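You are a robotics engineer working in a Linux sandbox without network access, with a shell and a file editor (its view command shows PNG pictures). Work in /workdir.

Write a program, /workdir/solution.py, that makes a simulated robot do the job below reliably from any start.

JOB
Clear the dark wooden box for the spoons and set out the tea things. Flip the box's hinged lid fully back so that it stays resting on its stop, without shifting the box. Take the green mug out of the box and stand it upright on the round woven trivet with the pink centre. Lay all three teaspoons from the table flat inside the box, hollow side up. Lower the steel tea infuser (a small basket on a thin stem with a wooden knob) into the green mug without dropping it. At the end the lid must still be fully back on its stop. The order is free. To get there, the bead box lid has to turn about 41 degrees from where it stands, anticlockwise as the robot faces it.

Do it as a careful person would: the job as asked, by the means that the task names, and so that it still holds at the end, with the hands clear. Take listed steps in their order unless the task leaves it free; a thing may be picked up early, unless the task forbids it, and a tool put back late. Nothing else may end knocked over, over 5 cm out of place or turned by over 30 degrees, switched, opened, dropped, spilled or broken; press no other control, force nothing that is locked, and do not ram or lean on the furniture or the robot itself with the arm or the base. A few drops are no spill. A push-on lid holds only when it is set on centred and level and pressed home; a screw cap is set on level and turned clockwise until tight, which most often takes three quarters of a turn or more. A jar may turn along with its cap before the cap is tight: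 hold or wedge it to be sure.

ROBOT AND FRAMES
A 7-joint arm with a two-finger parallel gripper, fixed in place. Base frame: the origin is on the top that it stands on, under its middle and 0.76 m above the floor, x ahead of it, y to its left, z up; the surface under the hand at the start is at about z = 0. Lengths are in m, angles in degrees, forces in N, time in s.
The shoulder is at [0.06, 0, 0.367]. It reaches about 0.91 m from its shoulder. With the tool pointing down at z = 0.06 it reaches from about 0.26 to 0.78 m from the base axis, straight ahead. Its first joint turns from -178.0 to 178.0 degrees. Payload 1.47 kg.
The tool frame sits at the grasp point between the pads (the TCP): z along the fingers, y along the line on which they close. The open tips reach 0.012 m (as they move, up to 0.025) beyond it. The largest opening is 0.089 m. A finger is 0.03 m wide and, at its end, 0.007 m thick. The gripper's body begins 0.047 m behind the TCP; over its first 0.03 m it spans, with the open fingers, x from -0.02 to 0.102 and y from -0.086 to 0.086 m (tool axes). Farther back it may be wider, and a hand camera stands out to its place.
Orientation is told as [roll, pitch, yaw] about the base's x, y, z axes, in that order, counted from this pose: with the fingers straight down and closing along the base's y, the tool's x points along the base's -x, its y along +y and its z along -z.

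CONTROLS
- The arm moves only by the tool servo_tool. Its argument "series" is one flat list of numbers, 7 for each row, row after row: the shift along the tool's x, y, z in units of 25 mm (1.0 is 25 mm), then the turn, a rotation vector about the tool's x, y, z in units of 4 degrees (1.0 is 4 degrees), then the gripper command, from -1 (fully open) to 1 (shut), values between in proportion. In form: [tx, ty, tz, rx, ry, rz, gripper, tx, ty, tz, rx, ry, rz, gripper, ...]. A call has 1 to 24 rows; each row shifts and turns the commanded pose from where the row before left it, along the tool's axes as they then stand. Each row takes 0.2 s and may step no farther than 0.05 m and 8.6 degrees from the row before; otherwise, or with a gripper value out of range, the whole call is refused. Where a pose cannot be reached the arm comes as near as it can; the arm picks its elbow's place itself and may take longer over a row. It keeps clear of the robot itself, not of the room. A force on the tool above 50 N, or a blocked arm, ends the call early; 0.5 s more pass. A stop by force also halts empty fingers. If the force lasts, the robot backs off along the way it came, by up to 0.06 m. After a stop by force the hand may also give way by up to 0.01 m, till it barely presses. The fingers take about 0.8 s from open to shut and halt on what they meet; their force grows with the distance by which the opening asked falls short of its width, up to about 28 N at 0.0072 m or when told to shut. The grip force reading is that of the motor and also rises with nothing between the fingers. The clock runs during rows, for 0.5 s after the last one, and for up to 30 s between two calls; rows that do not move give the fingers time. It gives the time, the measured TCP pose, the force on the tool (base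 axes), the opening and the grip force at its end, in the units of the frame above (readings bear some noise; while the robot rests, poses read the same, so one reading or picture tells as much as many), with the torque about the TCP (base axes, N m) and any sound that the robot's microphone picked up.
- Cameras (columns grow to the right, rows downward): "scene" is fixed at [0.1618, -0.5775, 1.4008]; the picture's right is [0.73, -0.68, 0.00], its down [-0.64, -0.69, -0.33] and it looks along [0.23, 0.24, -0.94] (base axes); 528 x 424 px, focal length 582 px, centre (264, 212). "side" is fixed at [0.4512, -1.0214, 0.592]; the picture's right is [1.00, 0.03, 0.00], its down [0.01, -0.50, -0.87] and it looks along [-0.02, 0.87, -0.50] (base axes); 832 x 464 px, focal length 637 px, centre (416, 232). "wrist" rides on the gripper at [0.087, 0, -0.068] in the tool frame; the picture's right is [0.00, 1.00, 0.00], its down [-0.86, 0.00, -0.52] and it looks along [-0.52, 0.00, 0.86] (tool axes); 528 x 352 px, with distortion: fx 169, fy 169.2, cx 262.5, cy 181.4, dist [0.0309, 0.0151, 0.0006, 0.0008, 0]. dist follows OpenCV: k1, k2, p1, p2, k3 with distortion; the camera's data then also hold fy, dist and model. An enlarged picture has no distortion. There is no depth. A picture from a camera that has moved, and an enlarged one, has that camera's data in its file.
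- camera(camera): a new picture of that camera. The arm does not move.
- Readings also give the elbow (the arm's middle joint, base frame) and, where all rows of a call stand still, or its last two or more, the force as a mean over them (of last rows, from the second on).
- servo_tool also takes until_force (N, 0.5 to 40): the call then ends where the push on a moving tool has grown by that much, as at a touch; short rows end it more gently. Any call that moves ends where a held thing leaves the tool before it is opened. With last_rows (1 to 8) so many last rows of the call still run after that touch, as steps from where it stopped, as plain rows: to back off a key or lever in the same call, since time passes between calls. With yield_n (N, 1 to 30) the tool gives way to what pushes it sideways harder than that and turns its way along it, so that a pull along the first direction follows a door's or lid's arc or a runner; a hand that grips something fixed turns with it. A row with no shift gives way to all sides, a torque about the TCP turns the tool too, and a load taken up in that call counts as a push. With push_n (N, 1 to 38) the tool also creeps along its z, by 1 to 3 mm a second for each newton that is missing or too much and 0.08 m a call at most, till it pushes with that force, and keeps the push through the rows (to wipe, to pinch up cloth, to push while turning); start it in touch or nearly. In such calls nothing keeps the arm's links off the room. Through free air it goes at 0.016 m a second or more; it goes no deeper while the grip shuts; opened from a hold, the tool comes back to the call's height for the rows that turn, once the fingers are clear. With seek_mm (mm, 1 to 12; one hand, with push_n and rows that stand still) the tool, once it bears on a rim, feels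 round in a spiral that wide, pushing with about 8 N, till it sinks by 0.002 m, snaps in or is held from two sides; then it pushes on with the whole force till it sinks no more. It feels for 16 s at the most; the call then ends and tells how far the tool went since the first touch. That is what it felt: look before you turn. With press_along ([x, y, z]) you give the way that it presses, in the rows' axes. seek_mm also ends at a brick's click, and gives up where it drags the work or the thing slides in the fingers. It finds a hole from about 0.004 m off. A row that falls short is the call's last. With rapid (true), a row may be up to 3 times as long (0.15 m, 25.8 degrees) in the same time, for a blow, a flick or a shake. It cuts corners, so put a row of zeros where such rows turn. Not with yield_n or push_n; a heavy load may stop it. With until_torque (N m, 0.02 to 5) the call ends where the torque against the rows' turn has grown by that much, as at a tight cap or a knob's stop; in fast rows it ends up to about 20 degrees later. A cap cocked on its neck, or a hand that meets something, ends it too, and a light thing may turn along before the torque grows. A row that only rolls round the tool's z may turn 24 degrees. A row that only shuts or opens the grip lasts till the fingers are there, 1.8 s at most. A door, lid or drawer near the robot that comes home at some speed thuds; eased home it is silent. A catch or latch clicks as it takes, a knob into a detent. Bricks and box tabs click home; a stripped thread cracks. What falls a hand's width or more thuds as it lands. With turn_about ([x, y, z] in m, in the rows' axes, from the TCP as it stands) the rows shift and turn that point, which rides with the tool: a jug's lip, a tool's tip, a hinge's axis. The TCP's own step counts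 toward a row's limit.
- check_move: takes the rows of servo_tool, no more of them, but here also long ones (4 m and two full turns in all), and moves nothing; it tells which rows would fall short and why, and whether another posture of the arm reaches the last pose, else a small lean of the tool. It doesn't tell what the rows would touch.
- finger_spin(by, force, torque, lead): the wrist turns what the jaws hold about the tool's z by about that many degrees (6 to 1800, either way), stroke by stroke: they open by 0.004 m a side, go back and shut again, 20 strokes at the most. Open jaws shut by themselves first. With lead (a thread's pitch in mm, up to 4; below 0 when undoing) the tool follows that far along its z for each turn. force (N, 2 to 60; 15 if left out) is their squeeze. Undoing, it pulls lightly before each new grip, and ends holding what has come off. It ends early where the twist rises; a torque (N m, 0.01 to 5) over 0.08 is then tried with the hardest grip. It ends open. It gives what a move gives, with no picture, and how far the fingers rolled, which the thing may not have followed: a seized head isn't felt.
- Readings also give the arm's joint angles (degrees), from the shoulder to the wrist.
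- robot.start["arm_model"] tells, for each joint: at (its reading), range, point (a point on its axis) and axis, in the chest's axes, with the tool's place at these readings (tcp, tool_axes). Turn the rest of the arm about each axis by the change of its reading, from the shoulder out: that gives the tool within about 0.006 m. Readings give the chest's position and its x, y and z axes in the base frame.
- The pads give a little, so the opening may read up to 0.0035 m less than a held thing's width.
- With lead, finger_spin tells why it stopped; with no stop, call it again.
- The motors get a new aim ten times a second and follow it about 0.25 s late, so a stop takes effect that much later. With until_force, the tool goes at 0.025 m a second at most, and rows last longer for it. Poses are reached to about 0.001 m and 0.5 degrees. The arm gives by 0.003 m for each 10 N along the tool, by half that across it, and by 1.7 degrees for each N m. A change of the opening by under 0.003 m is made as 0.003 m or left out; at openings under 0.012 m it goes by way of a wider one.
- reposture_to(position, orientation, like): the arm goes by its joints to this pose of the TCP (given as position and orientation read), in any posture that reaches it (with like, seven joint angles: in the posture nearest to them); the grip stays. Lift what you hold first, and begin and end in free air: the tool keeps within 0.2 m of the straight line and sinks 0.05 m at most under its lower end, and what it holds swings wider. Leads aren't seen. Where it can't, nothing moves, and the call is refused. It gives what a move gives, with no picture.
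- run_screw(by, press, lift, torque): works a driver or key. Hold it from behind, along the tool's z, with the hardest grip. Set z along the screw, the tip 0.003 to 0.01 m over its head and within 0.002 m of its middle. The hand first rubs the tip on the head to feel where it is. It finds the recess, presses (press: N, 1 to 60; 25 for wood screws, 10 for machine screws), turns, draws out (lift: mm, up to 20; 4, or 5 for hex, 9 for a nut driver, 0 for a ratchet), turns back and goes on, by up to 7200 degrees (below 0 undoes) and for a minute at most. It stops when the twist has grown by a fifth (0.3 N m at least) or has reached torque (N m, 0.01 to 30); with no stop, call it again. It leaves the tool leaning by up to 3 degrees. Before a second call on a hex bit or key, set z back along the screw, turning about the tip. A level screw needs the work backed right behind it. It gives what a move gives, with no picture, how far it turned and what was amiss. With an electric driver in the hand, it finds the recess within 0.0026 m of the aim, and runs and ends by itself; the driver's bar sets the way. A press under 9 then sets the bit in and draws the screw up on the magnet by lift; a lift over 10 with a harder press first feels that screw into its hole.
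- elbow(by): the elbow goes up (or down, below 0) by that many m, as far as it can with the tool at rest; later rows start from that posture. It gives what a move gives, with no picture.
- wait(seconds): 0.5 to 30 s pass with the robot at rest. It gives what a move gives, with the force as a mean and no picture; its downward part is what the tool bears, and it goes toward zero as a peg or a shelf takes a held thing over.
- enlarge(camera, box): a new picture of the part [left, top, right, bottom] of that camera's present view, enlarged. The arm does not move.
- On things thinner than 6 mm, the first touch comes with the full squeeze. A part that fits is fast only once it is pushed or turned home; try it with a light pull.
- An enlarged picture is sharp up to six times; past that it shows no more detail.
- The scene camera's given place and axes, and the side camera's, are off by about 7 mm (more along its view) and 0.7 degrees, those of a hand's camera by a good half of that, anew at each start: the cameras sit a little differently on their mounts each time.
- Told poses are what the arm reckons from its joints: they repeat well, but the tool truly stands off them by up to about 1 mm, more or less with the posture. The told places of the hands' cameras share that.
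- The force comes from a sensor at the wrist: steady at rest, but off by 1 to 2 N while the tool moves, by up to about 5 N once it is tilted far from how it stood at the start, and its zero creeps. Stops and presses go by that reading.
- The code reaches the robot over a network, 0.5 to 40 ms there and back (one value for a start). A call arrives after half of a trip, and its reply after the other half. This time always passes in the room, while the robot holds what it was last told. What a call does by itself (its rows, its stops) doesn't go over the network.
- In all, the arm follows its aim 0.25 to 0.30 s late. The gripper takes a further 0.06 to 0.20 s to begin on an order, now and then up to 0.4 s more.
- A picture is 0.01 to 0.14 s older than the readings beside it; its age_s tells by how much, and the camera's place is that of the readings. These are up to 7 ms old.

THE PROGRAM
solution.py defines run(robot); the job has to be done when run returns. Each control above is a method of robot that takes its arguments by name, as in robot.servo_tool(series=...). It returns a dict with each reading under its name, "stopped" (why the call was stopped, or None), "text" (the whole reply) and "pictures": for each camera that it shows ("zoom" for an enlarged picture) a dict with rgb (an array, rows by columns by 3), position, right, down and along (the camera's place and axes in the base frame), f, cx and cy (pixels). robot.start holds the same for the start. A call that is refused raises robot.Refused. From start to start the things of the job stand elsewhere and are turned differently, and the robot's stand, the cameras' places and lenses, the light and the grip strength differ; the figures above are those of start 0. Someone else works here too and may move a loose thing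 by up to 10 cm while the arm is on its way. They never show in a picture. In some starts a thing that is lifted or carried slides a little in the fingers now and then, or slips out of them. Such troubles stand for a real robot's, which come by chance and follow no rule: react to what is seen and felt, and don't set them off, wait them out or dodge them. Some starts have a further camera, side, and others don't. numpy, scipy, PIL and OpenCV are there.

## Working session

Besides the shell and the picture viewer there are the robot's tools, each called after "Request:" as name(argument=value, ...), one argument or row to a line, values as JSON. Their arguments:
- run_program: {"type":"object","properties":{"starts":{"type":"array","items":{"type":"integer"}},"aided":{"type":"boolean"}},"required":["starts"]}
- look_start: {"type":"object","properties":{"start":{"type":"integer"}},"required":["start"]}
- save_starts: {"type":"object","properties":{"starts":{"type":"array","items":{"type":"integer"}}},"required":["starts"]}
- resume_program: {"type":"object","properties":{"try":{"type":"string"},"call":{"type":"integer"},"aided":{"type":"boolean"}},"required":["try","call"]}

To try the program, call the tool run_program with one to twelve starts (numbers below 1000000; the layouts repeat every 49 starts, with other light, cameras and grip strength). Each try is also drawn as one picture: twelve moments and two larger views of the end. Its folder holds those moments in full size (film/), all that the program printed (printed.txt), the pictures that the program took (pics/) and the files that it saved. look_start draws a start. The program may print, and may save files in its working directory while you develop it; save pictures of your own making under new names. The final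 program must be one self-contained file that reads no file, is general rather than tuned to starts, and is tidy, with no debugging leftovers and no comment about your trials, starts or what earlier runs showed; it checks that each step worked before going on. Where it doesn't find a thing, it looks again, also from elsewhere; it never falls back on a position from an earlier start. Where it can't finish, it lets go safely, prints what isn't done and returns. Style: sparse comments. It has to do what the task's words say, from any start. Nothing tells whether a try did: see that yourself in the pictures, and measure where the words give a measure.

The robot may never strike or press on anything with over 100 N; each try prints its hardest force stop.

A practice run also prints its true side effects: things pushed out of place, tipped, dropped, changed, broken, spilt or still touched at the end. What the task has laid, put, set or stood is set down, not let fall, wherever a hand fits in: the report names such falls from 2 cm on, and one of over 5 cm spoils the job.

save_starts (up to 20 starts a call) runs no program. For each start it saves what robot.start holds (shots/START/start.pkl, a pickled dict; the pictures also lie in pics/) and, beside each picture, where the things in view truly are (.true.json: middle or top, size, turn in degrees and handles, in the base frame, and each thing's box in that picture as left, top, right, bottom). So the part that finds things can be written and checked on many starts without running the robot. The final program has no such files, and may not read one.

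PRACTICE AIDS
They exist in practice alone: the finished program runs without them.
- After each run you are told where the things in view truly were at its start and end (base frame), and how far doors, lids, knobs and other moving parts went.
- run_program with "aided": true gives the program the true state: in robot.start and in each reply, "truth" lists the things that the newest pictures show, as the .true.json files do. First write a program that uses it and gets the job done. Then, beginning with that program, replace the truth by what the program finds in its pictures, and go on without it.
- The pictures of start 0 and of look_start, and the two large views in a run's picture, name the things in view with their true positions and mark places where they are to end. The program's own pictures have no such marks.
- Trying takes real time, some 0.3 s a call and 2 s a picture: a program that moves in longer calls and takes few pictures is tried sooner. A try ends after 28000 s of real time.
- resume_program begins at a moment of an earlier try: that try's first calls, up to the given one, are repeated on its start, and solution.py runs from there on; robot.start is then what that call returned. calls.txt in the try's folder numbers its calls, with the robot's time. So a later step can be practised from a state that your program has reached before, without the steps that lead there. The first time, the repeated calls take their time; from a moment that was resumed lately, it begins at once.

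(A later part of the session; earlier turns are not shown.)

```bash
cd /workdir && wc -l src/*.py && cat src/a_head.py && cat src/c_arm.py
```

```text
  196 src/a_head.py
  385 src/b_vision.py
  128 src/c_arm.py
  690 src/d_job.py
   83 src/z_debug.py
   19 src/z_inject.py
 1501 total
"""Open the box, set the mug on the trivet, lay the spoons in the box, lower the infuser into the mug."""
import itertools
from collections import Counter, namedtuple
from contextlib import suppress
from functools import lru_cache

import cv2
import numpy as np
from scipy.ndimage import maximum_filter, uniform_filter1d
from scipy.optimize import least_squares
from scipy.spatial.transform import Rotation as Rot

# Sizes in m, angles in degrees. The box's x runs along its hinge, which is on its +y side.
BOX_HALF = np.array([0.11, 0.07])
BOX_WALL, BOX_RIM, BOX_FLOOR = 0.008, 0.055, 0.006
HINGE = np.array([0.0, 0.072, BOX_RIM])
LID_LENGTH, LID_THICK, LID_AJAR, LID_STOP = 0.154, 0.007, 59.0, 100.0
MUG_RADIUS, MUG_HEIGHT = 0.039, 0.095
TRIVET_TOP = 0.023
BASKET_RADIUS, BASKET_TOP = 0.02, 0.045
KNOB_RADIUS, KNOB_HEIGHT = 0.0076, 0.131
FULL_GAP, EMPTY_GAP = 0.0888, 0.0018
LOOK_HEIGHT = 0.3
SHOULDER = np.array([0.06, 0.0])
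UP = np.array([0.0, 0.0, 1.0])


# ---------------------------------------------------------------- geometry

def wrap(angle):
    return (angle + 180) % 360 - 180


def turn(axis, angle):
    return Rot.from_euler(axis, angle, degrees=True).as_matrix()


def at(place, z):
    return np.array([place[0], place[1], z], float)


def apart(a, b):
    return float(np.hypot(a[0] - b[0], a[1] - b[1]))


def bearing(place):
    return np.degrees(np.arctan2(place[1] - SHOULDER[1], place[0] - SHOULDER[0]))


def polar(reach, angle, z):
    return at(SHOULDER, z) + turn('z', angle)[:, 0] * reach


def aim(heading, tilt=0.0, roll=0.0):
    """Tool axes: the camera on the heading's side, the fingers leaning ahead by tilt and left by roll."""
    return turn('ZYX', [heading, -tilt, roll]) @ np.diag([1.0, -1.0, -1.0])


def placed(poses, points):
    """Model points (M, 3) put at N poses of x, y and yaw: (N, M, 3)."""
    poses = np.atleast_2d(poses)
    c, s = np.cos(np.radians(poses[:, 2:3])), np.sin(np.radians(poses[:, 2:3]))
    x, y, z = np.asarray(points, float).T
    return np.stack([poses[:, :1] + c * x - s * y, poses[:, 1:2] + s * x + c * y, z + 0 * c], -1)


def local(pose, point):
    return turn('z', -pose[2]) @ (np.asarray(point, float) - at(pose, 0))


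def arc(a, b, z, start=0, end=360, count=25, x=0.0):
    t = np.radians(np.linspace(start, end, count))
    return np.stack([x + a * np.cos(t), b * np.sin(t), z + 0 * t], -1)


def pieces(line):
    return np.stack([line[:-1], line[1:]], 1)


def straight(a, b, step=0.012):
    a, b = np.array(a, float), np.array(b, float)
    return pieces(np.linspace(a, b, int(np.linalg.norm(b - a) / step) + 2))


class Solid(namedtuple('Solid', 'centre axes half round', defaults=[False])):
    """A block, or a cylinder about its z."""

    def moved(self, pose):
        return self._replace(centre=placed(pose, [self.centre])[0, 0], axes=turn('z', pose[2]) @ self.axes)

    def distance(self, points):
        q = (points - self.centre) @ self.axes
        if self.round:
            q = np.stack([np.hypot(q[..., 0], q[..., 1]), 0 * q[..., 1], q[..., 2]], -1)
        d = np.abs(q) - self.half
        return np.linalg.norm(np.maximum(d, 0), axis=-1) + np.minimum(d.max(-1), 0)

    def hides(self, points, eye):
        a, b = (points - self.centre) @ self.axes, (eye - points) @ self.axes + 1e-12
        half = self.half * ([0.9, 0.9, 1] if self.round else 1) - 0.0007
        t = np.sort([(-half - a) / b, (half - a) / b], axis=0)
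        return np.maximum(t[0].max(-1), 0) < np.minimum(t[1].min(-1), 1)

    def corners(self):
        return self.centre + (np.array(list(itertools.product((-1, 1), repeat=3))) * self.half) @ self.axes.T

    def edges(self):
        c = self.corners()
        return np.concatenate([straight(c[i], c[i | bit]) for i in range(8) for bit in (1, 2, 4) if not i & bit])

    def skin(self, step=0.012):
        q = np.stack(np.meshgrid(*[np.linspace(-1, 1, int(2 * h / step) + 2) for h in self.half]), -1).reshape(-1, 3)
        q = q[np.abs(q).max(1) == 1]
        if self.round:
            q[:, :2] /= np.maximum(np.hypot(q[:, :1], q[:, 1:2]), 1)
        return self.centre + (q * self.half) @ self.axes.T


def block(low, high):
    low, high = np.array(low, float), np.array(high, float)
    return Solid((low + high) / 2, np.eye(3), np.abs(high - low) / 2)


def cylinder(place, radius, low, high):
    return Solid(at(place, (low + high) / 2), np.eye(3), np.array([radius, radius, (high - low) / 2]), True)


def lid_axes(angle):
    """In the box's frame: along the hinge, from the free edge to the hinge, and out of the lid's top."""
    return turn('x', -angle)


def lid_solid(angle):
    half = np.array([BOX_HALF[0], LID_LENGTH / 2, LID_THICK / 2])
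    return Solid(HINGE + lid_axes(angle) @ (half * [0, -1, 1]), lid_axes(angle), half)


def wall_solids():
    x, y = BOX_HALF
    return [block([-x, s * y, 0], [x, s * (y - BOX_WALL), BOX_RIM]) for s in (1, -1)] + \
           [block([s * x, -y, 0], [s * (x - BOX_WALL), y, BOX_RIM]) for s in (1, -1)]


def mug_solids(pose, foot):
    handle = block([0.03, -0.008, foot + 0.02], [0.078, 0.008, foot + 0.088])
    return [cylinder(pose, MUG_RADIUS, foot, foot + MUG_HEIGHT), handle.moved(pose)]


def infuser_solids(place, foot=0.0):
    return [cylinder(place, BASKET_RADIUS, foot, foot + BASKET_TOP), cylinder(place, 0.01, foot, foot + 0.14)]


def spoon_solids(pose, z=0.0):
    bowls = [cylinder((x, 0), r, z, z + 0.01) for x, r in ((0.036, 0.0125), (0.047, 0.0145), (0.059, 0.011))]
    return [s.moved(pose) for s in bowls + [block([-0.07, -0.004, z], [0.024, 0.004, z + 0.014])]]


def tip_length(gap):
    """How far the fingertips reach beyond the TCP."""
    return np.interp(gap, [0.0, 0.04, 0.065, FULL_GAP], [0.025, 0.025, 0.021, 0.012])


def finger_solids(gap):
    tip, inner = tip_length(gap), gap / 2
    shapes = [(0.007, tip, tip - 0.012), (0.014, tip - 0.012, tip - 0.043)]
    return [block([-0.0155, s * inner, a], [0.0155, s * (inner + thick), b]) for thick, a, b in shapes for s in (1, -1)]


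@lru_cache
def hand_points(gap):
    """Points on the fingers, knuckles, body, camera and wrist, in the tool's frame."""
    tip, wide = tip_length(gap), gap / FULL_GAP
    bends = [(gap / 2 + 0.021, tip - 0.0455), (gap / 2 + 0.0535 - 0.01 * wide, tip - 0.063 - 0.016 * wide),
             (0.05, -0.09)]
    links = [np.linspace([x, s * a[0], a[1]], [x, s * b[0], b[1]], 8)
             for a, b in zip(bends, bends[1:]) for x in (-0.009, 0.009) for s in (1, -1)]
    body = [block([-0.025, -0.053, -0.047], [0.037, 0.053, -0.145]),
            block([-0.056, -0.018, -0.075], [-0.03, 0.018, -0.12]),
            block([0.072, -0.045, -0.06], [0.112, 0.045, -0.1]),
            cylinder((0, 0), 0.05, -0.26, -0.145)]
    return np.concatenate(links + [s.skin(0.008) for s in finger_solids(gap)] + [s.skin(0.016) for s in body])


def clearance(poses, points, solids):
    """For each tool pose, the least distance from the points that ride on the tool to the solids."""
    cloud = np.array([p + points @ R.T for p, R in poses])
    return np.min([s.distance(cloud).min(1) for s in solids], 0)


def backed(pose, by):
    return pose[0] - pose[1][:, 2] * by, pose[1]


def approach_clearance(pose, length, points, solids):
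    return clearance([backed(pose, by) for by in np.linspace(0, length, 6)], points, solids).min()


# ---------------------------------------------------------------- the arm

class Setback(Exception):
    """A step cannot go on as planned."""


def station(pose):
    """A tool pose as reach, bearing, height, heading off the bearing, tilt and roll."""
    p, R = pose
    heading, tilt, roll = Rot.from_matrix(R @ aim(0)).as_euler('ZYX', degrees=True)
    return np.array([apart(p, SHOULDER), bearing(p), p[2], wrap(heading - bearing(p)), -tilt, roll])


def pose_at(s):
    return polar(*s[:3]), aim(s[1] + s[3], s[4], s[5])


def angle_between(a, b):
    return np.degrees(Rot.from_matrix(a.T @ b).magnitude())


def eased(length, angle, step):
    """Fractions of a move for successive rows, starting and ending gently."""
    count = int(1.5 * max(length / step, angle / 7)) + 1
    t = np.arange(1, count + 1) / count
    return t * t * (3 - 2 * t)


def sweep(stations, step):
    """Tool poses through the stations, curving round the base."""
    poses = []
    for a, b in zip(stations, stations[1:]):
        d = np.abs(b - a)
        length = np.linalg.norm([d[0], np.radians(d[1]) * max(a[0], b[0]), d[2]])
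        angle = abs(b[1] + b[3] - a[1] - a[3]) + np.hypot(d[4], d[5])
        if length > 0.001 or angle > 0.5:
            poses += [pose_at(a + (b - a) * t) for t in eased(length, angle, step)]
    return poses


class Arm:
    FLIP = np.diag([-1.0, 1.0, -1.0])

    def __init__(self, robot):
        self.robot, self.opening, self.mount = robot, FULL_GAP, np.zeros(6)
        self.load = None
        self.take(robot.start)
        self.lens = robot.start['pictures']['wrist']
        self.eye = (self.lens['position'] - self.p) @ self.R
        self.lens_axes = camera_axes(self.lens) @ self.R

    def take(self, reply):
        self.p, self.R = np.array(reply['position'], float), turn('xyz', reply['orientation']) @ self.FLIP
        self.gap, self.wrist_bend = reply['finger_gap'], reply['joint angles'][5]
        return reply.get('stopped')

    @property
    def pose(self):
        return self.p, self.R

    def points(self):
        hand = hand_points(round(self.gap, 3))
        return hand if self.load is None else np.concatenate([hand, self.load])

    def series(self, poses):
        rows = []
        for (p, R), (q, S) in zip([self.pose] + poses, poses):
            spin = Rot.from_matrix(R.T @ S).as_rotvec(degrees=True)
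            rows += [*((q - p) @ R / 0.025), *(spin / 4), 1 - 2 * self.opening / FULL_GAP]
        return [float(x) for x in rows]

    def follow(self, poses, touch=None):
        """Go through the poses. With touch (N), stop at a contact and tell whether there was one."""
        options = {'until_force': touch} if touch else {}
        for i in range(0, len(poses), 24):
            part = poses[i:i + 24]
            stopped = self.take(self.robot.servo_tool(series=self.series(part), **options))
            touched = bool(touch and stopped and 'force' in stopped)
            if self.load is not None and stopped and not touched:
                self.take(self.robot.wait(seconds=1))
            if self.load is not None and self.gap < EMPTY_GAP:
                self.load = None
                raise Setback('the thing slipped out of the fingers')
            if touched:
                return True
            if stopped:
                raise Setback(f'the arm was stopped: {stopped}')
            if np.linalg.norm(self.p - part[-1][0]) > 0.009 or angle_between(self.R, part[-1][1]) > 4:
                raise Setback('the arm fell short of its aim')
        return False

    def line(self, pose, step=0.02, touch=None):
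        shift, spin = pose[0] - self.p, Rot.from_matrix(self.R.T @ pose[1]).as_rotvec()
        length, angle = np.linalg.norm(shift), np.degrees(np.linalg.norm(spin))
        count = int(max(length / step, angle / 5)) + 1
        parts = np.arange(1, count + 1) / count if touch else eased(length, angle, step)
        return self.follow([(self.p + shift * t, self.R @ Rot.from_rotvec(spin * t).as_matrix()) for t in parts], touch)

    def jump(self, pose):
        """Go by the joints, high above the table, into the posture with the elbow straight up."""
        s = station(pose)
        orientation = Rot.from_matrix(pose[1] @ self.FLIP).as_euler('xyz', degrees=True)
        self.take(self.robot.reposture_to(position=pose[0].tolist(), orientation=orientation.tolist(),
                                          like=[float(s[1]), 15, 0, 115, 0, 55, float(-s[3])]))

    def grip(self, opening):
        self.opening = opening
        self.take(self.robot.servo_tool(series=self.series([self.pose]) * 2))

    def reaches(self, poses):
        return 'every row is in reach' in self.robot.check_move(series=self.series(poses))['text']

    def look(self, point=None, radius=0.0):
        """An enlarged picture of what is within radius of the point, or of all the table in view."""
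        height, width = self.lens['rgb'].shape[:2]
        size, middle = np.array([width, height]) * 2 / 3, np.array([width / 2, height / 3])
        if point is not None:
            q = self.lens_axes @ ((point - self.p) @ self.R - self.eye)
            depth = max(q[2], 0.05)
            size = np.array([width, height]) * np.clip(2 * radius * self.lens['f'] / depth / height, 0.3, 1)
            middle = [self.lens['cx'], self.lens['cy']] + self.lens['f'] * q[:2] / depth
        corner = np.clip(middle - size / 2, 0, [width, height] - size)
        box = [int(c) for c in (*corner, *(corner + size))]
        picture = self.robot.enlarge(camera='wrist', box=box)['pictures']['zoom']
        in_the_way = [s.corners() for s in finger_solids(self.gap)] + ([] if self.load is None else [self.load])
        return View(picture, self.mount, [self.p + points @ self.R.T for points in in_the_way])
```

```bash
cd /workdir && cat src/d_job.py
```

```text
# ---------------------------------------------------------------- the job

TABLE = (0.4, -0.1), 0.65
BASE = [cylinder((0, 0), 0.1, 0, 0.3), block([-0.14, -0.14, 0.07], [0.14, 0.2, 0.1])]
SURVEY = [np.array([0.36, b, LOOK_HEIGHT, 0, 0, 0]) for b in (50, 22, -6, -34, -62)] + \
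         [np.array([0.58, b, 0.36, 0, 20, 0]) for b in (-55, -30, -5, 20, 45)]
SPOON_HOVER, KNOB_HOVER, MUG_HOVER = 0.08, 0.07, 0.08
SPOON_GAP, KNOB_GAP = 0.013, 0.045
# Places for the spoons across the box: y, and the hand's lean away from the wall.
SPOON_SLOTS = [(-0.033, -3), (0.017, 4), (-0.008, 0)]
Grasp = namedtuple('Grasp', 'pose gap')


def skin(solids):
    return np.concatenate([s.skin() for s in solids])


def handle_grasp(spoon, z, along, heading, tilt, roll, gap):
    """The tool pose with the spoon's handle between the pads and the fingertips just above z."""
    R = aim(heading, tilt, roll)
    handle = placed(spoon, [[along, 0, z + 0.011]])[0, 0]
    lowest = (hand_points(gap) @ R[2]).min()
    return handle + R[:, 2] * (z + 0.002 - lowest - handle[2]) / R[2, 2], R


class Job:
    def __init__(self, robot):
        self.arm = Arm(robot)
        self.box, self.lid = None, LID_AJAR
        self.mug, self.mug_foot = None, BOX_FLOOR
        self.infuser, self.infuser_foot = None, 0.0
        self.trivet = self.trivet_view = self.room = None
        self.loose, self.undisturbed, self.laid = [], [], []
        self.spoon_bar = 0.64
        self.held = None

    # ---- what stands where

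    def solids(self, without=(), lid=None):
        groups = {'base': BASE, 'laid': [s for spoon in self.laid for s in spoon_solids(spoon, BOX_FLOOR)],
                  'loose': [s for spoon in self.loose for s in spoon_solids(spoon)]}
        if self.box is not None:
            groups['walls'] = [s.moved(self.box) for s in wall_solids()]
            groups['lid'] = [lid_solid(self.lid if lid is None else lid).moved(self.box)]
        if self.mug is not None:
            groups['mug'] = mug_solids(self.mug, self.mug_foot)
        if self.infuser is not None:
            groups['infuser'] = infuser_solids(self.infuser, self.infuser_foot)
        return [s for name, group in groups.items() if name not in (*without, self.held) for s in group]

    def tall(self, *without):
        return self.solids(('base', 'laid', 'loose') + without)

    def in_box(self, place):
        return bool(np.all(np.abs(local(self.box, at(place, 0))[:2]) < BOX_HALF))

    def ground(self, place):
        if self.in_box(place):
            return BOX_FLOOR
        return TRIVET_TOP if self.trivet is not None and apart(place, self.trivet) < 0.08 else 0.0

    def along_box(self):
        """The heading along the box that points away from the robot."""
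        return min((self.box[2], self.box[2] + 180), key=lambda h: abs(wrap(h - bearing(self.box))))

    def room_at(self, points):
        """How far points are from anything but bare table."""
        return sample(self.room, (points[..., :2] - TABLE[0] + TABLE[1]) / 0.002)

    def lid_is_open(self):
        return self.lid > LID_STOP - 3

    def mug_is_set(self):
        return self.mug_foot == TRIVET_TOP and apart(self.mug, self.trivet) < 0.03

    def infuser_is_in(self):
        return self.infuser_foot > 0

    # ---- getting about

    def travel(self, pose):
        """Take the lowest short way to the pose that keeps the hand and its load clear."""
        arm, points = self.arm, self.arm.points()
        a, b = station(arm.pose), station(pose)
        hang = -min((points @ R[2]).min() for R in (arm.R, pose[1]))
        ways = [[]]
        if self.box is not None:
            for x in (-0.21, 0.21):
                beside = placed(self.box, [[x, y, 0] for y in (-0.16, -0.01, 0.2)])[0]
                front, side, back = (station((p, pose[1]))[:2] for p in beside)
                ways += [[front], [side], [back], [side, back], [back, side]]
        routes = []
        for height, way, part in itertools.product((0.07, 0.135, 0.225, 0.28), ways, (0.5, 0, 1)):
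            z = max(hang + height, min(a[2], b[2]))
            stops = [np.r_[a[:2], max(z, a[2]), a[3:]]] + [np.r_[w, z, a[3:] + part * (b - a)[3:]] for w in way]
            stops = np.array([a] + stops + [np.r_[b[:2], max(z, b[2]), b[3:]], b])
            track = np.array([polar(*s[:3]) for u, v in zip(stops[1:-2], stops[2:-1]) for s in np.linspace(u, v, 8)])
            cost = np.linalg.norm(np.diff(track, axis=0), axis=1).sum() + 4 * z + 0.05 * len(way)
            if stops[:, 0].max() <= max(a[0], b[0], 0.7) and (way or part == 0.5):
                routes.append((cost + (z < hang + 0.13 and self.crosses_clutter(track)), stops))
        solids = self.solids()
        ends = clearance([arm.pose, pose], points, solids)
        best, best_stops = -0.004, None
        for _, stops in sorted(routes, key=lambda r: r[0]):
            poses = sweep(stops, 0.03) or [pose]
            gone = np.array([[np.linalg.norm(p - end) for end in (arm.p, pose[0])] for p, _ in poses])
            need = np.minimum((np.minimum(ends, 0.008) + 0.1 * np.maximum(gone - 0.04, 0)).min(1), 0.016) - 0.002
            margin = (clearance(poses, points, solids) - need).min()
            if margin > best:
                best, best_stops = margin, stops
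            if margin > 0:
                break
        if best_stops is None:
            raise Setback('there is no clear way')
        arm.follow(sweep(best_stops, 0.04 if arm.load is None else 0.03))

    def crosses_clutter(self, track):
        if self.room is None:
            return True
        known = [(track[0], 0.08), (track[-1], 0.14), (self.box, 0.17)] + [(spoon, 0.1) for spoon in self.loose]
        return any(all(apart(p, c) > r for c, r in known) for p in track[self.room_at(track) < 0.03])

    def rise(self):
        s = station(self.arm.pose)
        self.travel(pose_at([np.clip(s[0], 0.27, 0.66), s[1], LOOK_HEIGHT, s[3], np.clip(s[4], 0, 20), 0]))

    def fly(self, pose):
        """Move the empty hand to a high pose."""
        arm = self.arm
        if arm.p[2] < LOOK_HEIGHT - 0.01:
            self.rise()
        arm.opening = FULL_GAP
        if arm.gap < FULL_GAP - 0.003:
            arm.grip(FULL_GAP)
        try:
            arm.jump(pose)
        except arm.robot.Refused:
            self.travel(pose)
        arm.line(pose)

    # ---- looking

    def survey(self, shift=0):
        views = []
        for s in SURVEY:
            self.fly(pose_at(s + [0, shift, 0, 0, 0, 0]))
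            views.append(self.arm.look())
        return views

    def views_of(self, point, radius, without=()):
        """Pictures of a place from one viewpoint after another, and then of the whole table."""
        ring, options = point + arc(radius / 3, radius / 3, 0), []
        for k, shift in enumerate([(0, 0), (0, 0.1), (0, -0.1), (-0.13, 0), (0, 0.18), (0, -0.18)]):
            spot = point + turn('z', bearing(point)) @ [*shift, 0]
            reach = apart(spot, SHOULDER)
            pose = pose_at([np.clip(reach, 0.27, 0.62), bearing(spot), LOOK_HEIGHT, 0, 20 * (reach > 0.66), 0])
            eye = pose[0] + pose[1] @ self.arm.eye
            hidden = np.any([s.hides(ring, eye) for s in self.tall(*without)] + [np.zeros(len(ring))], 0).mean()
            options.append((hidden + 0.03 * k, pose))
        for _, pose in sorted(options, key=lambda o: o[0])[:4]:
            self.fly(pose)
            yield self.arm.look(point, radius), point, radius - 0.04
        for view in self.survey(10):
            yield view, view.on_plane(np.array([0.5, 0.42]) * view.rgb.shape[1::-1], 0), 0.38

    def take_stock(self):
        views = []
        for shift in (0, 14, -14):
            views += self.survey(shift)
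            seeds = green_spots(views, plane(*TABLE, 0.004, 0.06))
            box, score = max((find_box(views, seed, LID_AJAR) for seed in seeds), key=lambda f: f[1], default=(None, 0))
            if score > 0.27:
                break
        else:
            raise Setback('the box was not found')
        self.box = box
        middle = station((at(box, 0), aim(0)))
        for side in (100, -100):
            self.fly(pose_at([0.38, middle[1] + side / 10, LOOK_HEIGHT, side, 0, 0]))
            views.append(self.arm.look())
        self.arm.mount = calibrate(views, plane(*TABLE, 0.0015, 0))
        self.box, _ = fit_box(views, box, LID_AJAR)
        self.room = cv2.distanceTransform(bare_table(views, plane(*TABLE, 0.002, 0)), cv2.DIST_L2, 5) * 0.002
        self.mug, _ = find_mug(views, self.box, 0.06, BOX_FLOOR, self.tall()) or (self.box, False)
        middles = [(v, v.on_plane(np.array([0.5, 0.42]) * v.rgb.shape[1::-1], 0), 0.38) for v in views]
        spoons = separate(sum((find_spoons(*m, 0.0, self.tall()) for m in middles), []))
        self.loose = self.undisturbed = [p for p, score in spoons[:3] if score > self.spoon_bar]
        infusers = distinct(sum((find_infusers(*m) for m in middles), []), 0.03)
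        trivets = find_trivet(views, plane(*TABLE, 0.004, TRIVET_TOP))
        self.infuser = infusers[0][0] if infusers and infusers[0][1] > 0.7 else None
        self.trivet = trivets[0][0] if trivets and trivets[0][1] > 0.3 else None

    def see_box(self, view):
        """Whether the box shows in this picture; its place is brought up to date if it has moved."""
        others = self.tall('walls', 'lid')
        _, unmoved = polish(box_score([view], self.box, self.lid, others), self.box, (0.002, 0.002, 0.7))
        pose, score = fit_box([view], self.box, self.lid, others)
        if score < 0.27:
            pose, score = find_box([view], self.box, self.lid, (0.11, 0.11), self.box[2] + np.arange(-40, 41, 4))
        if score > max(0.27, 1.1 * unmoved):
            self.box = pose
        return score > 0.27

    def look_in_box(self):
        for x, y, off in ((-0.05, -0.05, 0), (0, -0.04, -90), (-0.1, -0.1, 30), (0, -0.12, 0)):
            ahead = np.cos(np.radians(self.along_box() - self.box[2]))
            p = placed(self.box, [[x * ahead, y, LOOK_HEIGHT]])[0, 0]
            self.fly((p, aim(self.along_box() + off * ahead)))
            view = self.arm.look(at(self.box, 0.08), 0.18)
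            self.lid = fit_lid([view], self.box, np.arange(0, 105, 1.0))
            if self.see_box(view):
                self.lid = fit_lid([view], self.box, np.arange(0, 105, 0.5))
                return view
        raise Setback('the box was not seen')

    def see_mug(self, view, near, span):
        for foot in sorted((BOX_FLOOR, TRIVET_TOP, 0.0), key=lambda f: f != self.mug_foot):
            found = find_mug([view], near, span, foot, self.tall('mug', 'infuser'))
            if found and foot == self.ground(found[0]):
                pose, handle_seen = found
                self.mug, self.mug_foot = pose if handle_seen else at(pose, self.mug[2]), foot
                return True
        return False

    def find_mug(self):
        if self.in_box(self.mug):
            view = self.look_in_box()
            if self.see_mug(view, self.box, 0.07):
                return view
        for view, near, span in self.views_of(at(self.mug, 0.1), 0.16, ('mug', 'infuser')):
            spots = [near] + green_spots([view], plane(near, span + 0.04, 0.004, 0.07))
            if any(self.see_mug(view, spot, 0.06) for spot in spots):
                return view
        raise Setback('the mug was not found standing')

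    def see_trivet(self, view, near, span):
        found = find_trivet([view], plane(near, span, 0.003, TRIVET_TOP))
        if found and found[0][1] > 0.3:
            self.trivet, self.trivet_view = trivet_middle(view, found[0][0]), view
            return True
        return False

    def find_trivet(self):
        near = self.box if self.trivet is None else self.trivet
        if not any(self.see_trivet(*shown) for shown in self.views_of(at(near, TRIVET_TOP), 0.18)):
            raise Setback('the trivet was not found')

    def find_infuser(self):
        near = self.box if self.infuser is None else self.infuser
        for shown in self.views_of(at(near, 0.06), 0.16, ('infuser',)):
            found = find_infusers(*shown)
            if found and found[0][1] > 0.7:
                self.infuser, self.infuser_foot = found[0][0], 0.0
                return
        raise Setback('the infuser was not found standing')

    def find_spoon(self, near):
        """Look for the loose spoon nearest to near."""
        self.loose = sorted(self.loose, key=lambda s: apart(s, near) < 0.02)
        for view, middle, span in self.views_of(at(near, 0.008), 0.18):
            found = [p for p, score in find_spoons(view, middle, span, 0.0, self.tall())
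                     if score > (0.52 if apart(p, near) < 0.015 else self.spoon_bar) and not self.in_box(p)]
            unseen = [s for s in self.loose if all(apart(s, p) > 0.03 for p in found)]
            self.loose = (sorted(found, key=lambda p: apart(p, near)) + unseen)[:max(3 - len(self.laid), 1)]
            if found:
                return self.loose[0]
        self.spoon_bar = max(self.spoon_bar - 0.05, 0.52)
        raise Setback('no loose spoon was found')

    def count_spoons(self):
        view = self.look_in_box()
        score = spoon_score(view, BOX_FLOOR)
        found = find_spoons(view, self.box, 0.06, BOX_FLOOR)
        for spoon in self.laid:
            _, fit = polish(score, search(score, spoon, (0.006, 0.006, 4), (7, 7, 5))[0], (0.002, 0.002, 2))
            found.append((spoon, fit + 0.15))
        self.laid = [p for p, fit in separate(found) if fit > 0.58 and self.in_box(p)][:3]

    # ---- taking and setting down

    def pick(self, name, grasp, hover, still_there, widths, solids):
        """Come above the grasp, make sure of the thing, close on it and lift it."""
        arm = self.arm
        if abs(arm.gap - grasp.gap) > 0.003:
            arm.grip(grasp.gap)
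        self.travel(backed(grasp.pose, hover))
        if not still_there():
            raise Setback('the thing is no longer where it was')
        touched = arm.line(backed(grasp.pose, 0.006), 0.005, touch=4) or arm.line(grasp.pose, 0.002, touch=4)
        if touched and np.linalg.norm(arm.p - grasp.pose[0]) > 0.004:
            raise Setback('the hand met something on its way down')
        if name == 'spoon':
            # The handle lies low, so narrow the fingers round it and bring their tips down to the table.
            arm.grip(SPOON_GAP)
            arm.line(backed(grasp.pose, -0.008), 0.001, touch=2)
        arm.grip(0.0)
        if not widths[0] < arm.gap < widths[1]:
            arm.grip(grasp.gap)
            raise Setback('the grip missed')
        self.held, arm.load = name, (skin(solids) - arm.p) @ arm.R

    def set_down(self, pose, gap, force, early=0.012):
        """Lower the load until it bears, then open to gap."""
        arm = self.arm
        down = (pose[0] - arm.p) / np.linalg.norm(pose[0] - arm.p)
        touched = arm.line((pose[0] - down * 0.01, pose[1]), 0.005, force) or \
< truncated lines 308-405 >
..., key=lambda g: min(approach_clearance(g, MUG_HOVER, hand_points(FULL_GAP), solids), 0.015)
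                   - 2e-5 * abs(station(g)[3]))
        if approach_clearance(pose, MUG_HOVER, hand_points(FULL_GAP), solids) < 0.002:
            raise Setback('there is no room to take the mug')

        def still_there():
            return self.see_mug(arm.look(at(mug, foot + 0.08), 0.09), mug, 0.02) and apart(self.mug, mug) < 0.004
        self.pick('mug', Grasp(pose, FULL_GAP), MUG_HOVER, still_there, (0.07, 0.083), mug_solids(mug, foot))
        arm.line((pose[0] + (0.07 - foot) * UP, pose[1]))

        def over_trivet(height):
            return at(self.steady_spot(), pose[0][2] - foot + height), pose[1]
        self.travel(over_trivet(0.07))
        top = at(self.trivet, TRIVET_TOP)
        if likeness(self.trivet_view, arm.look(top, 0.15), top, 0.085) < 0.58:
            arm.line(over_trivet(0.15))
            arm.line((arm.p - 0.06 * arm.R[:, 0], arm.R))
            if not self.see_trivet(arm.look(top, 0.2), top, 0.15):
                raise Setback('the trivet is no longer where it was')
            self.travel(over_trivet(0.07))
        rest = over_trivet(TRIVET_TOP)
        self.set_down(rest, FULL_GAP, 2.5, 0.03)
        self.mug, self.mug_foot = at(rest[0], mug[2]), TRIVET_TOP
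        arm.line(backed(arm.pose, MUG_HOVER))
        self.find_mug()

    # ---- the spoons

    def solids_about(self, spoon):
        return self.solids(('loose',)) + [s for other in self.loose if other is not spoon for s in spoon_solids(other)]

    def spoon_grasps(self, spoon, solids):
        """Ways to take the spoon that keep the hand clear, the plainest first."""
        options = itertools.product((0, 180), (0, -10, 10, -20, 20), (0, 8, -8, 15, -15, 20, -20, 25, -25, 30, -30),
                                    (0, 0.005, -0.01, -0.024), (0.03, 0.018))

        def cost(flip, tilt, roll, along, gap):
            off = abs(wrap(spoon[2] + flip - bearing(spoon)))
            return off / 15 + 999 * (off > 160) + abs(tilt) + 1.5 * abs(roll) + 400 * abs(along) + 5 * (gap < 0.03)
        for flip, tilt, roll, along, gap in sorted((o for o in options if cost(*o) < 70), key=lambda o: cost(*o)):
            pose = handle_grasp(spoon, 0, along, spoon[2] + flip, tilt, roll, gap)
            wrist_is_free = apart(backed(pose, 0.25)[0], SHOULDER) > 0.195
            if wrist_is_free and approach_clearance(pose, SPOON_HOVER, hand_points(gap), solids) > 0.005:
                yield Grasp(pose, gap), (flip, tilt, roll, along)

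    def spoon_slot(self, flip, tilt, along):
        """Where in the box the next spoon goes, and the tool's pose there."""
        heading = self.along_box()
        ahead = np.cos(np.radians(heading - self.box[2]))
        bowl_way = np.cos(np.radians(heading + flip - self.box[2]))
        box, hand, options = self.solids(('laid', 'loose')), hand_points(SPOON_GAP), []
        for rank, (y, roll) in enumerate(SPOON_SLOTS):
            for x, dy in itertools.product(np.linspace(-0.022, 0.022, 7), (0, 0.003, -0.003, 0.007, -0.007)):
                spoon = at(placed(self.box, [[x * bowl_way, y + dy, 0]])[0, 0], heading + flip)
                pose = handle_grasp(spoon, BOX_FLOOR, along, heading, tilt, roll * ahead, SPOON_GAP)
                if approach_clearance(pose, SPOON_HOVER, hand, box) > 0.003:
                    fingers = pose[0] + hand @ pose[1].T
                    points = np.concatenate([skin(spoon_solids(spoon)), fingers[fingers[:, 2] < BOX_FLOOR + 0.018]])
                    crowding = sum(np.sum(np.maximum(1 - s.distance(points * [1, 1, 0] + 0.005 * UP) / 0.009, 0) ** 2)
                                   for other in self.laid for s in spoon_solids(other))
                    options.append((rank - 40 * x + 700 * abs(dy) + crowding, spoon, pose))
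        return min(options, key=lambda o: o[0])[1:] if options else None

    def move_spoon(self, near, to_box=True):
        """Take a spoon to the box, or to open table if the hold does not suit the box."""
        arm = self.arm
        spoon = self.find_spoon(near)
        if all(apart(spoon, s) > 0.01 for s in self.undisturbed) and self.level_spoon(spoon):
            spoon = self.find_spoon(spoon)
        self.undisturbed = [s for s in self.undisturbed if apart(spoon, s) > 0.01]
        options = itertools.islice(self.spoon_grasps(spoon, self.solids_about(spoon)), 60)
        option = next((o for o in options if arm.reaches([backed(o[0].pose, SPOON_HOVER), o[0].pose])), None)
        if option is None:
            self.loose = sorted(self.loose, key=lambda s: s is spoon)
            raise Setback('there is no way to take the spoon')
        grasp, (flip, tilt, roll, along) = option

        def still_there():
            score = spoon_score(arm.look(at(spoon, 0.008), 0.1), 0.0)
            now, fit = polish(score, spoon, (0.005, 0.005, 4))
            return fit > 0.4 and abs(local(spoon, at(now, 0))[1]) < 0.005
        # A hand that leans sideways may turn the handle on edge; it falls back when laid aside at that lean.
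        self.pick('spoon', grasp, SPOON_HOVER, still_there, (EMPTY_GAP if roll else 0.0045, 0.012), spoon_solids(spoon))
        self.loose = [s for s in self.loose if s is not spoon]
        hold = local(spoon, arm.p), turn('z', -spoon[2]) @ arm.R
        arm.line(backed(grasp.pose, SPOON_HOVER))
        # Close to the base the wrist may bend over to its other side, which shortens the reach.
        if to_box and roll == 0 and arm.wrist_bend > 0 and self.spoon_slot(flip, tilt, along):
            self.lay_in_box(flip, tilt, along)
        else:
            self.park_spoon(spoon, hold)

    def lay_in_box(self, flip, tilt, along):
        arm = self.arm
        for _ in range(3):
            before, slot = self.box, self.spoon_slot(flip, tilt, along)
            if slot is None:
                raise Setback('there is no room for the spoon in the box')
            spoon, pose = slot
            self.travel(backed(pose, SPOON_HOVER))
            if not self.see_box(arm.look(at(self.box, 0.04), 0.2)):
                raise Setback('the box was not seen')
            if self.box is before:
                break
        else:
            raise Setback('the box does not stay in its place')
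        arm.line(backed(pose, SPOON_HOVER - 0.005))
        self.set_down(pose, SPOON_GAP, 2.5)
        arm.line(backed(pose, SPOON_HOVER), 0.012)
        self.laid.append(spoon)
        self.count_spoons()

    def park_spoon(self, spoon, hold):
        arm = self.arm
        yaws = wrap(spoon[2] - bearing(spoon)) + np.array([0, 30, -30, 60, -60, 90, -90])
        for spot in self.free_spots(np.concatenate(spoon_outline(0, 0))[::3], yaws, spoon, ()):
            pose = placed(spot, [hold[0]])[0, 0], turn('z', spot[2]) @ hold[1]
            room = approach_clearance(pose, SPOON_HOVER, hand_points(0.018), self.solids())
            if abs(station(pose)[3]) < 120 and room > 0.012 and (arm.wrist_bend > 0 or station(pose)[0] < 0.5):
                self.travel(backed(pose, SPOON_HOVER))
                self.set_down(pose, SPOON_GAP, 2.5, 0.016)
                arm.line(backed(pose, SPOON_HOVER))
                self.loose = [spot] + self.loose
                return self.find_spoon(spot)
        raise Setback('there is no room to lay the spoon aside')

    def level_spoon(self, spoon):
        """A spoon that was moved may lie rolled, so touch both sides of its bowl's rim, if there is room."""
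        arm = self.arm
        bowl = placed(spoon, [[0.047, 0, 0.005 + tip_length(0.021)]])[0, 0]
        for off in sorted(wrap(spoon[2] + np.array([0, 180]) - bearing(bowl)), key=abs):
            pose = bowl, aim(bearing(bowl) + off)
            room = approach_clearance(pose, 0.03, hand_points(0.021), self.solids_about(spoon))
            if abs(off) < 160 and room > 0.005 and apart(bowl, SHOULDER) > 0.2 and arm.reaches([pose]):
                arm.grip(0.021)
                self.travel(backed(pose, 0.03))
                arm.line(backed(pose, 0.014))
                arm.line(pose, 0.001, touch=1.5)
                arm.line(backed(pose, 0.03), 0.01)
                return True
        return False

    def lay_spoon(self):
        self.move_spoon(self.loose[0] if self.loose else self.box)

    def spoon_behind_lid(self):
        """A spoon for which the hand would have to lean farther once the lid is back."""
        def lean(spoon, lid):
            grasps = self.spoon_grasps(spoon, self.solids(('loose', 'base'), lid))
            return next((abs(tilt) / 2 + abs(roll) for _, (_, tilt, roll, _) in grasps), np.inf)
        return next((spoon for spoon in self.loose if lean(spoon, LID_STOP) > lean(spoon, self.lid)), None)

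    # ---- the infuser

    def knob_grasps(self, solids, spare):
        knob, reach = at(self.infuser, KNOB_HEIGHT), apart(self.infuser, SHOULDER)
        least = np.clip((reach - 0.67) * 260, 0, 45)
        options = itertools.product((0, 20, -20, 40, -40, 65, -65, 90, -90), (least, least + 8, least + 20))
        for off, tilt in sorted(options, key=lambda o: abs(o[0]) / 5 + o[1]):
            R = aim(bearing(knob) + off, tilt)
            pose = knob - R[:, 2] * 0.01, R
            room = approach_clearance(pose, KNOB_HOVER, hand_points(KNOB_GAP), solids)
            if (least == 0 or abs(off) <= 40) and room > spare:
                yield Grasp(pose, KNOB_GAP)

    def infuser_behind_lid(self):
        return self.infuser is not None and not any(self.knob_grasps(self.solids(('infuser',), LID_STOP), 0.015))

    def take_infuser(self):
        """Lift the infuser by its knob; gives the hold as the tool's pose over the basket's foot."""
        arm = self.arm
        self.find_infuser()
        place = self.infuser
        grasp = next((g for g in self.knob_grasps(self.solids(('infuser',)), 0.008)
                      if arm.reaches([backed(g.pose, KNOB_HOVER), g.pose])), None)
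        if grasp is None:
            raise Setback('there is no way to take the infuser')

        def still_there():
            now, fit = polish(infuser_score(arm.look(at(place, 0.07), 0.08), place), place, (0.005, 0.005, 0))
            return fit > 0.4 and apart(now, place) < 0.006
        self.pick('infuser', grasp, KNOB_HOVER, still_there, (0.01, 0.021), infuser_solids(place))
        hold = arm.p - at(place, 0), arm.R
        arm.line((arm.p + 0.02 * UP, arm.R))
        return hold

    def over(self, place, foot, hold, spin):
        return at(place, foot) + turn('z', spin) @ hold[0], turn('z', spin) @ hold[1]

    def park_infuser(self):
        arm = self.arm
        hold = self.take_infuser()
        solids = self.solids(('infuser',))
        for spot in self.free_spots(arc(0.02, 0.02, 0.01, count=9), [0], self.infuser, ('infuser',)):
            pose = self.over(spot, 0, hold, bearing(spot) - bearing(self.infuser))
            if approach_clearance(pose, KNOB_HOVER, hand_points(KNOB_GAP), solids) > 0.02:
                self.travel((pose[0] + 0.03 * UP, pose[1]))
                self.infuser = spot
                self.set_down(pose, KNOB_GAP, 2)
                arm.line(backed(arm.pose, KNOB_HOVER))
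                return self.find_infuser()
        raise Setback('there is no room to set the infuser aside')

    def lower_infuser(self):
        arm = self.arm
        self.find_mug()
        if not self.mug_is_set():
            raise Setback('the mug is off the trivet')
        hold = self.take_infuser()
        # A leaning hand comes in sideways, since straight ahead its wrist would pass through full stretch.
        _, _, _, off, tilt, _ = station(arm.pose)
        spin = bearing(self.mug) - bearing(self.infuser) + (np.copysign(60, off - 1) - off) * (tilt > 10)
        above = self.mug_foot + MUG_HEIGHT + 0.025
        for _ in range(3):
            before = self.mug
            p, R = self.over(before, above + 0.0004 * tilt, hold, spin)
            self.travel((p - 0.002 * tilt * R[:, 0] * [1, 1, 0], R))
            if not self.see_mug(arm.look(at(before, above - 0.03), 0.16), before, 0.11):
                raise Setback('the mug was not seen')
            if apart(before, self.mug) < 0.01:
                break
        arm.line(self.over(self.mug, above - 0.005, hold, spin))
        self.set_down(self.over(self.mug, self.mug_foot + 0.006, hold, spin), KNOB_GAP, 2, 0.03)
        self.infuser, self.infuser_foot = self.mug, self.mug_foot + 0.006
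        arm.line(backed(arm.pose, KNOB_HOVER))
        self.check_mug()

    def check_mug(self):
        if not knob_in_mug(self.find_mug(), self.mug, self.mug_foot) and self.infuser_is_in():
            self.infuser_foot = 0.0
            raise Setback('the infuser does not show in the mug')

    # ---- the whole

    def steps(self):
        """What is left to do and can be done now, in order."""
        if not self.lid_is_open():
            if self.infuser_behind_lid():
                yield 'set the infuser clear of the lid', self.park_infuser
            spoon = self.spoon_behind_lid()
            if spoon is not None:
                yield 'lay a spoon clear of the lid', lambda: self.move_spoon(spoon, to_box=False)
            yield 'open the lid', self.open_lid
            return
        if not self.mug_is_set():
            yield 'stand the mug on the trivet', self.move_mug
        if len(self.laid) < 3 and not self.in_box(self.mug):
            yield f'lay spoon {len(self.laid) + 1} in the box', self.lay_spoon
        if self.mug_is_set() and not self.infuser_is_in():
            yield 'lower the infuser into the mug', self.lower_infuser

    def not_done(self):
        goals = {'the lid is not on its stop': self.lid_is_open(), 'the mug is not on the trivet': self.mug_is_set(),
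                 f'only {len(self.laid)} spoons are in the box': len(self.laid) == 3,
                 'the infuser is not in the mug': self.infuser_is_in()}
        return [text for text, done in goals.items() if not done]

    def attempt(self, name, step):
        try:
            step()
        except (Setback, self.arm.robot.Refused) as trouble:
            print(f'{name}: {trouble}')
            self.recover()

    def work(self):
        self.take_stock()
        if self.infuser is None:
            self.attempt('look for the infuser', self.find_infuser)
        tries, checked = Counter(), False
        while True:
            name, step = next(((n, s) for n, s in self.steps() if tries[n] < 5), (None, None))
            if step is None and checked:
                return
            checked = step is None
            if checked:
                name, step = 'look into the box', self.count_spoons
            tries[name] += 1
            self.attempt(name, step)


def run(robot):
    job = Job(robot)
    job.attempt('the job', job.work)
    if job.arm.p[2] < LOOK_HEIGHT - 0.01:
        job.attempt('clear the hand', job.rise)
    print('Not done: ' + '; '.join(job.not_done()) if job.not_done() else 'All done.')
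```

```bash
cd /workdir && sed -n 298,410p src/d_job.py
```

```text
        if not widths[0] < arm.gap < widths[1]:
            arm.grip(grasp.gap)
            raise Setback('the grip missed')
        self.held, arm.load = name, (skin(solids) - arm.p) @ arm.R

    def set_down(self, pose, gap, force, early=0.012):
        """Lower the load until it bears, then open to gap."""
        arm = self.arm
        down = (pose[0] - arm.p) / np.linalg.norm(pose[0] - arm.p)
        touched = arm.line((pose[0] - down * 0.01, pose[1]), 0.005, force) or \
            arm.line((pose[0] + down * 0.008, pose[1]), 0.0012, force)
        if not touched or arm.p[2] - pose[0][2] > early:
            raise Setback('the load did not come to rest where it should')
        self.held = arm.load = None
        arm.grip(gap)

    def free_spots(self, model, yaws, near, without):
        """Poses on bare table for a thing with these points, the roomiest first."""
        spots = [polar(r, b, 0)[:2] for r in np.arange(0.34, 0.6, 0.02) for b in np.arange(-75, 60, 3)]
        poses = np.array([[*spot, bearing(spot) + yaw] for spot in spots for yaw in yaws])
        points = placed(poses, model)
        room = self.room_at(points).min(1)
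        poses, points, room = poses[room > 0.012], points[room > 0.012], room[room > 0.012]
        away = np.min([s.distance(points).min(1) for s in self.solids(without, LID_STOP)], 0)
        worth = np.minimum(room, 0.04) + np.minimum(away, 0.11) - 0.04 * np.linalg.norm(poses[:, :2] - near[:2], axis=1)
        return [poses[k] for k in np.argsort(-worth)[:60] if away[k] > 0.02 and not self.in_box(poses[k])]

    def put_aside(self):
        arm = self.arm
        arm.line((arm.p + 0.03 * UP, arm.R))
        cloud = arm.load @ arm.R.T
        for spot in self.free_spots(cloud[::7] * [1, 1, 0], [-bearing(arm.p)], arm.p, ()):
            pose = at(spot, -cloud[:, 2].min()), turn('z', spot[2]) @ arm.R
            if abs(station(pose)[3]) < 160 and approach_clearance(pose, 0.07, arm.points(), self.solids()) > 0.01:
                self.travel((pose[0] + 0.06 * UP, pose[1]))
                return self.set_down(pose, min(arm.gap + 0.02, FULL_GAP), 3, 0.04)
        raise Setback('there is no room to set the load down')

    def put_down_here(self):
        arm = self.arm
        lowest = (arm.p + arm.load @ arm.R.T)[:, 2].min()
        arm.line((arm.p - (lowest + 0.01) * UP, arm.R), 0.003, touch=2.5)

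    def recover(self):
        """After a setback, set down whatever is held, note where it is and draw the hand back."""
        arm, held = self.arm, self.held
        for way in (self.put_aside, self.put_down_here):
            if arm.load is not None:
                with suppress(Setback, arm.robot.Refused):
                    way()
        self.held = arm.load = None
        if arm.opening == 0:
            arm.grip(min(arm.gap + 0.014, FULL_GAP))
        if held == 'mug':
            self.mug, self.mug_foot = at(arm.p, self.mug[2]), 0.0
        elif held == 'infuser':
            self.infuser = at(arm.p, 0)
        elif held == 'spoon':
            self.loose = [at(arm.p, station(arm.pose)[3] + bearing(arm.p))] + self.loose
        if arm.p[2] < 0.22:
            with suppress(Setback):
                arm.line(backed(arm.pose, 0.06))

    # ---- the lid

    def open_lid(self):
        arm = self.arm
        self.look_in_box()
        heading = self.along_box()
        ahead = np.cos(np.radians(heading - self.box[2]))

        def astride(angle, radius):
            point = HINGE + lid_axes(angle) @ [-0.05 * ahead, -radius, LID_THICK / 2]
            return placed(self.box, [point])[0, 0], aim(heading, 0, (90 - angle) * ahead)
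        arm.grip(0.026)
        self.travel(astride(self.lid, LID_LENGTH + 0.06))
        before = self.box
        if not self.see_box(arm.look(at(self.box, 0.07), 0.2)) or self.box is not before:
            raise Setback('the box is no longer where it was')
        if arm.line(astride(self.lid, LID_LENGTH + 0.002), 0.005, touch=3):
            raise Setback('the hand met the lid')
        swing = LID_STOP - self.lid
        angles = self.lid + swing * eased(np.radians(swing) * LID_LENGTH, swing, 0.007)
        arm.follow([astride(angle, LID_LENGTH + 0.002) for angle in angles])
        self.lid = LID_STOP
        arm.line(astride(LID_STOP, LID_LENGTH + 0.08))
        self.look_in_box()
        if not self.lid_is_open():
            raise Setback('the lid did not stay back')

    # ---- the mug

    def steady_spot(self):
        """Near the trivet's middle, a little toward the things that its edge lies on."""
        ways = arc(1, 1, 0, count=61)[:-1]
        bare = self.room_at(np.array([self.trivet + r * ways for r in np.linspace(0.11, 0.19, 5)])) > 0
        propped = -bare.mean(0) @ ways / len(ways)
        return self.trivet + 0.011 * propped / max(np.linalg.norm(propped), 0.08)

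    def move_mug(self):
        arm = self.arm
        if self.trivet_view is None or apart(self.mug, self.trivet) > 0.08:
            self.find_trivet()
        self.find_mug()
        mug, foot = self.mug, self.mug_foot
        solids = self.solids(('mug',)) + mug_solids(mug, foot)[1:]
        poses = [(at(mug, foot + 0.076), aim(bearing(mug) + off)) for off in range(-120, 121, 5)]
        pose = max(poses, key=lambda g: min(approach_clearance(g, MUG_HOVER, hand_points(FULL_GAP), solids), 0.015)
                   - 2e-5 * abs(station(g)[3]))
        if approach_clearance(pose, MUG_HOVER, hand_points(FULL_GAP), solids) < 0.002:
            raise Setback('there is no room to take the mug')

        def still_there():
```

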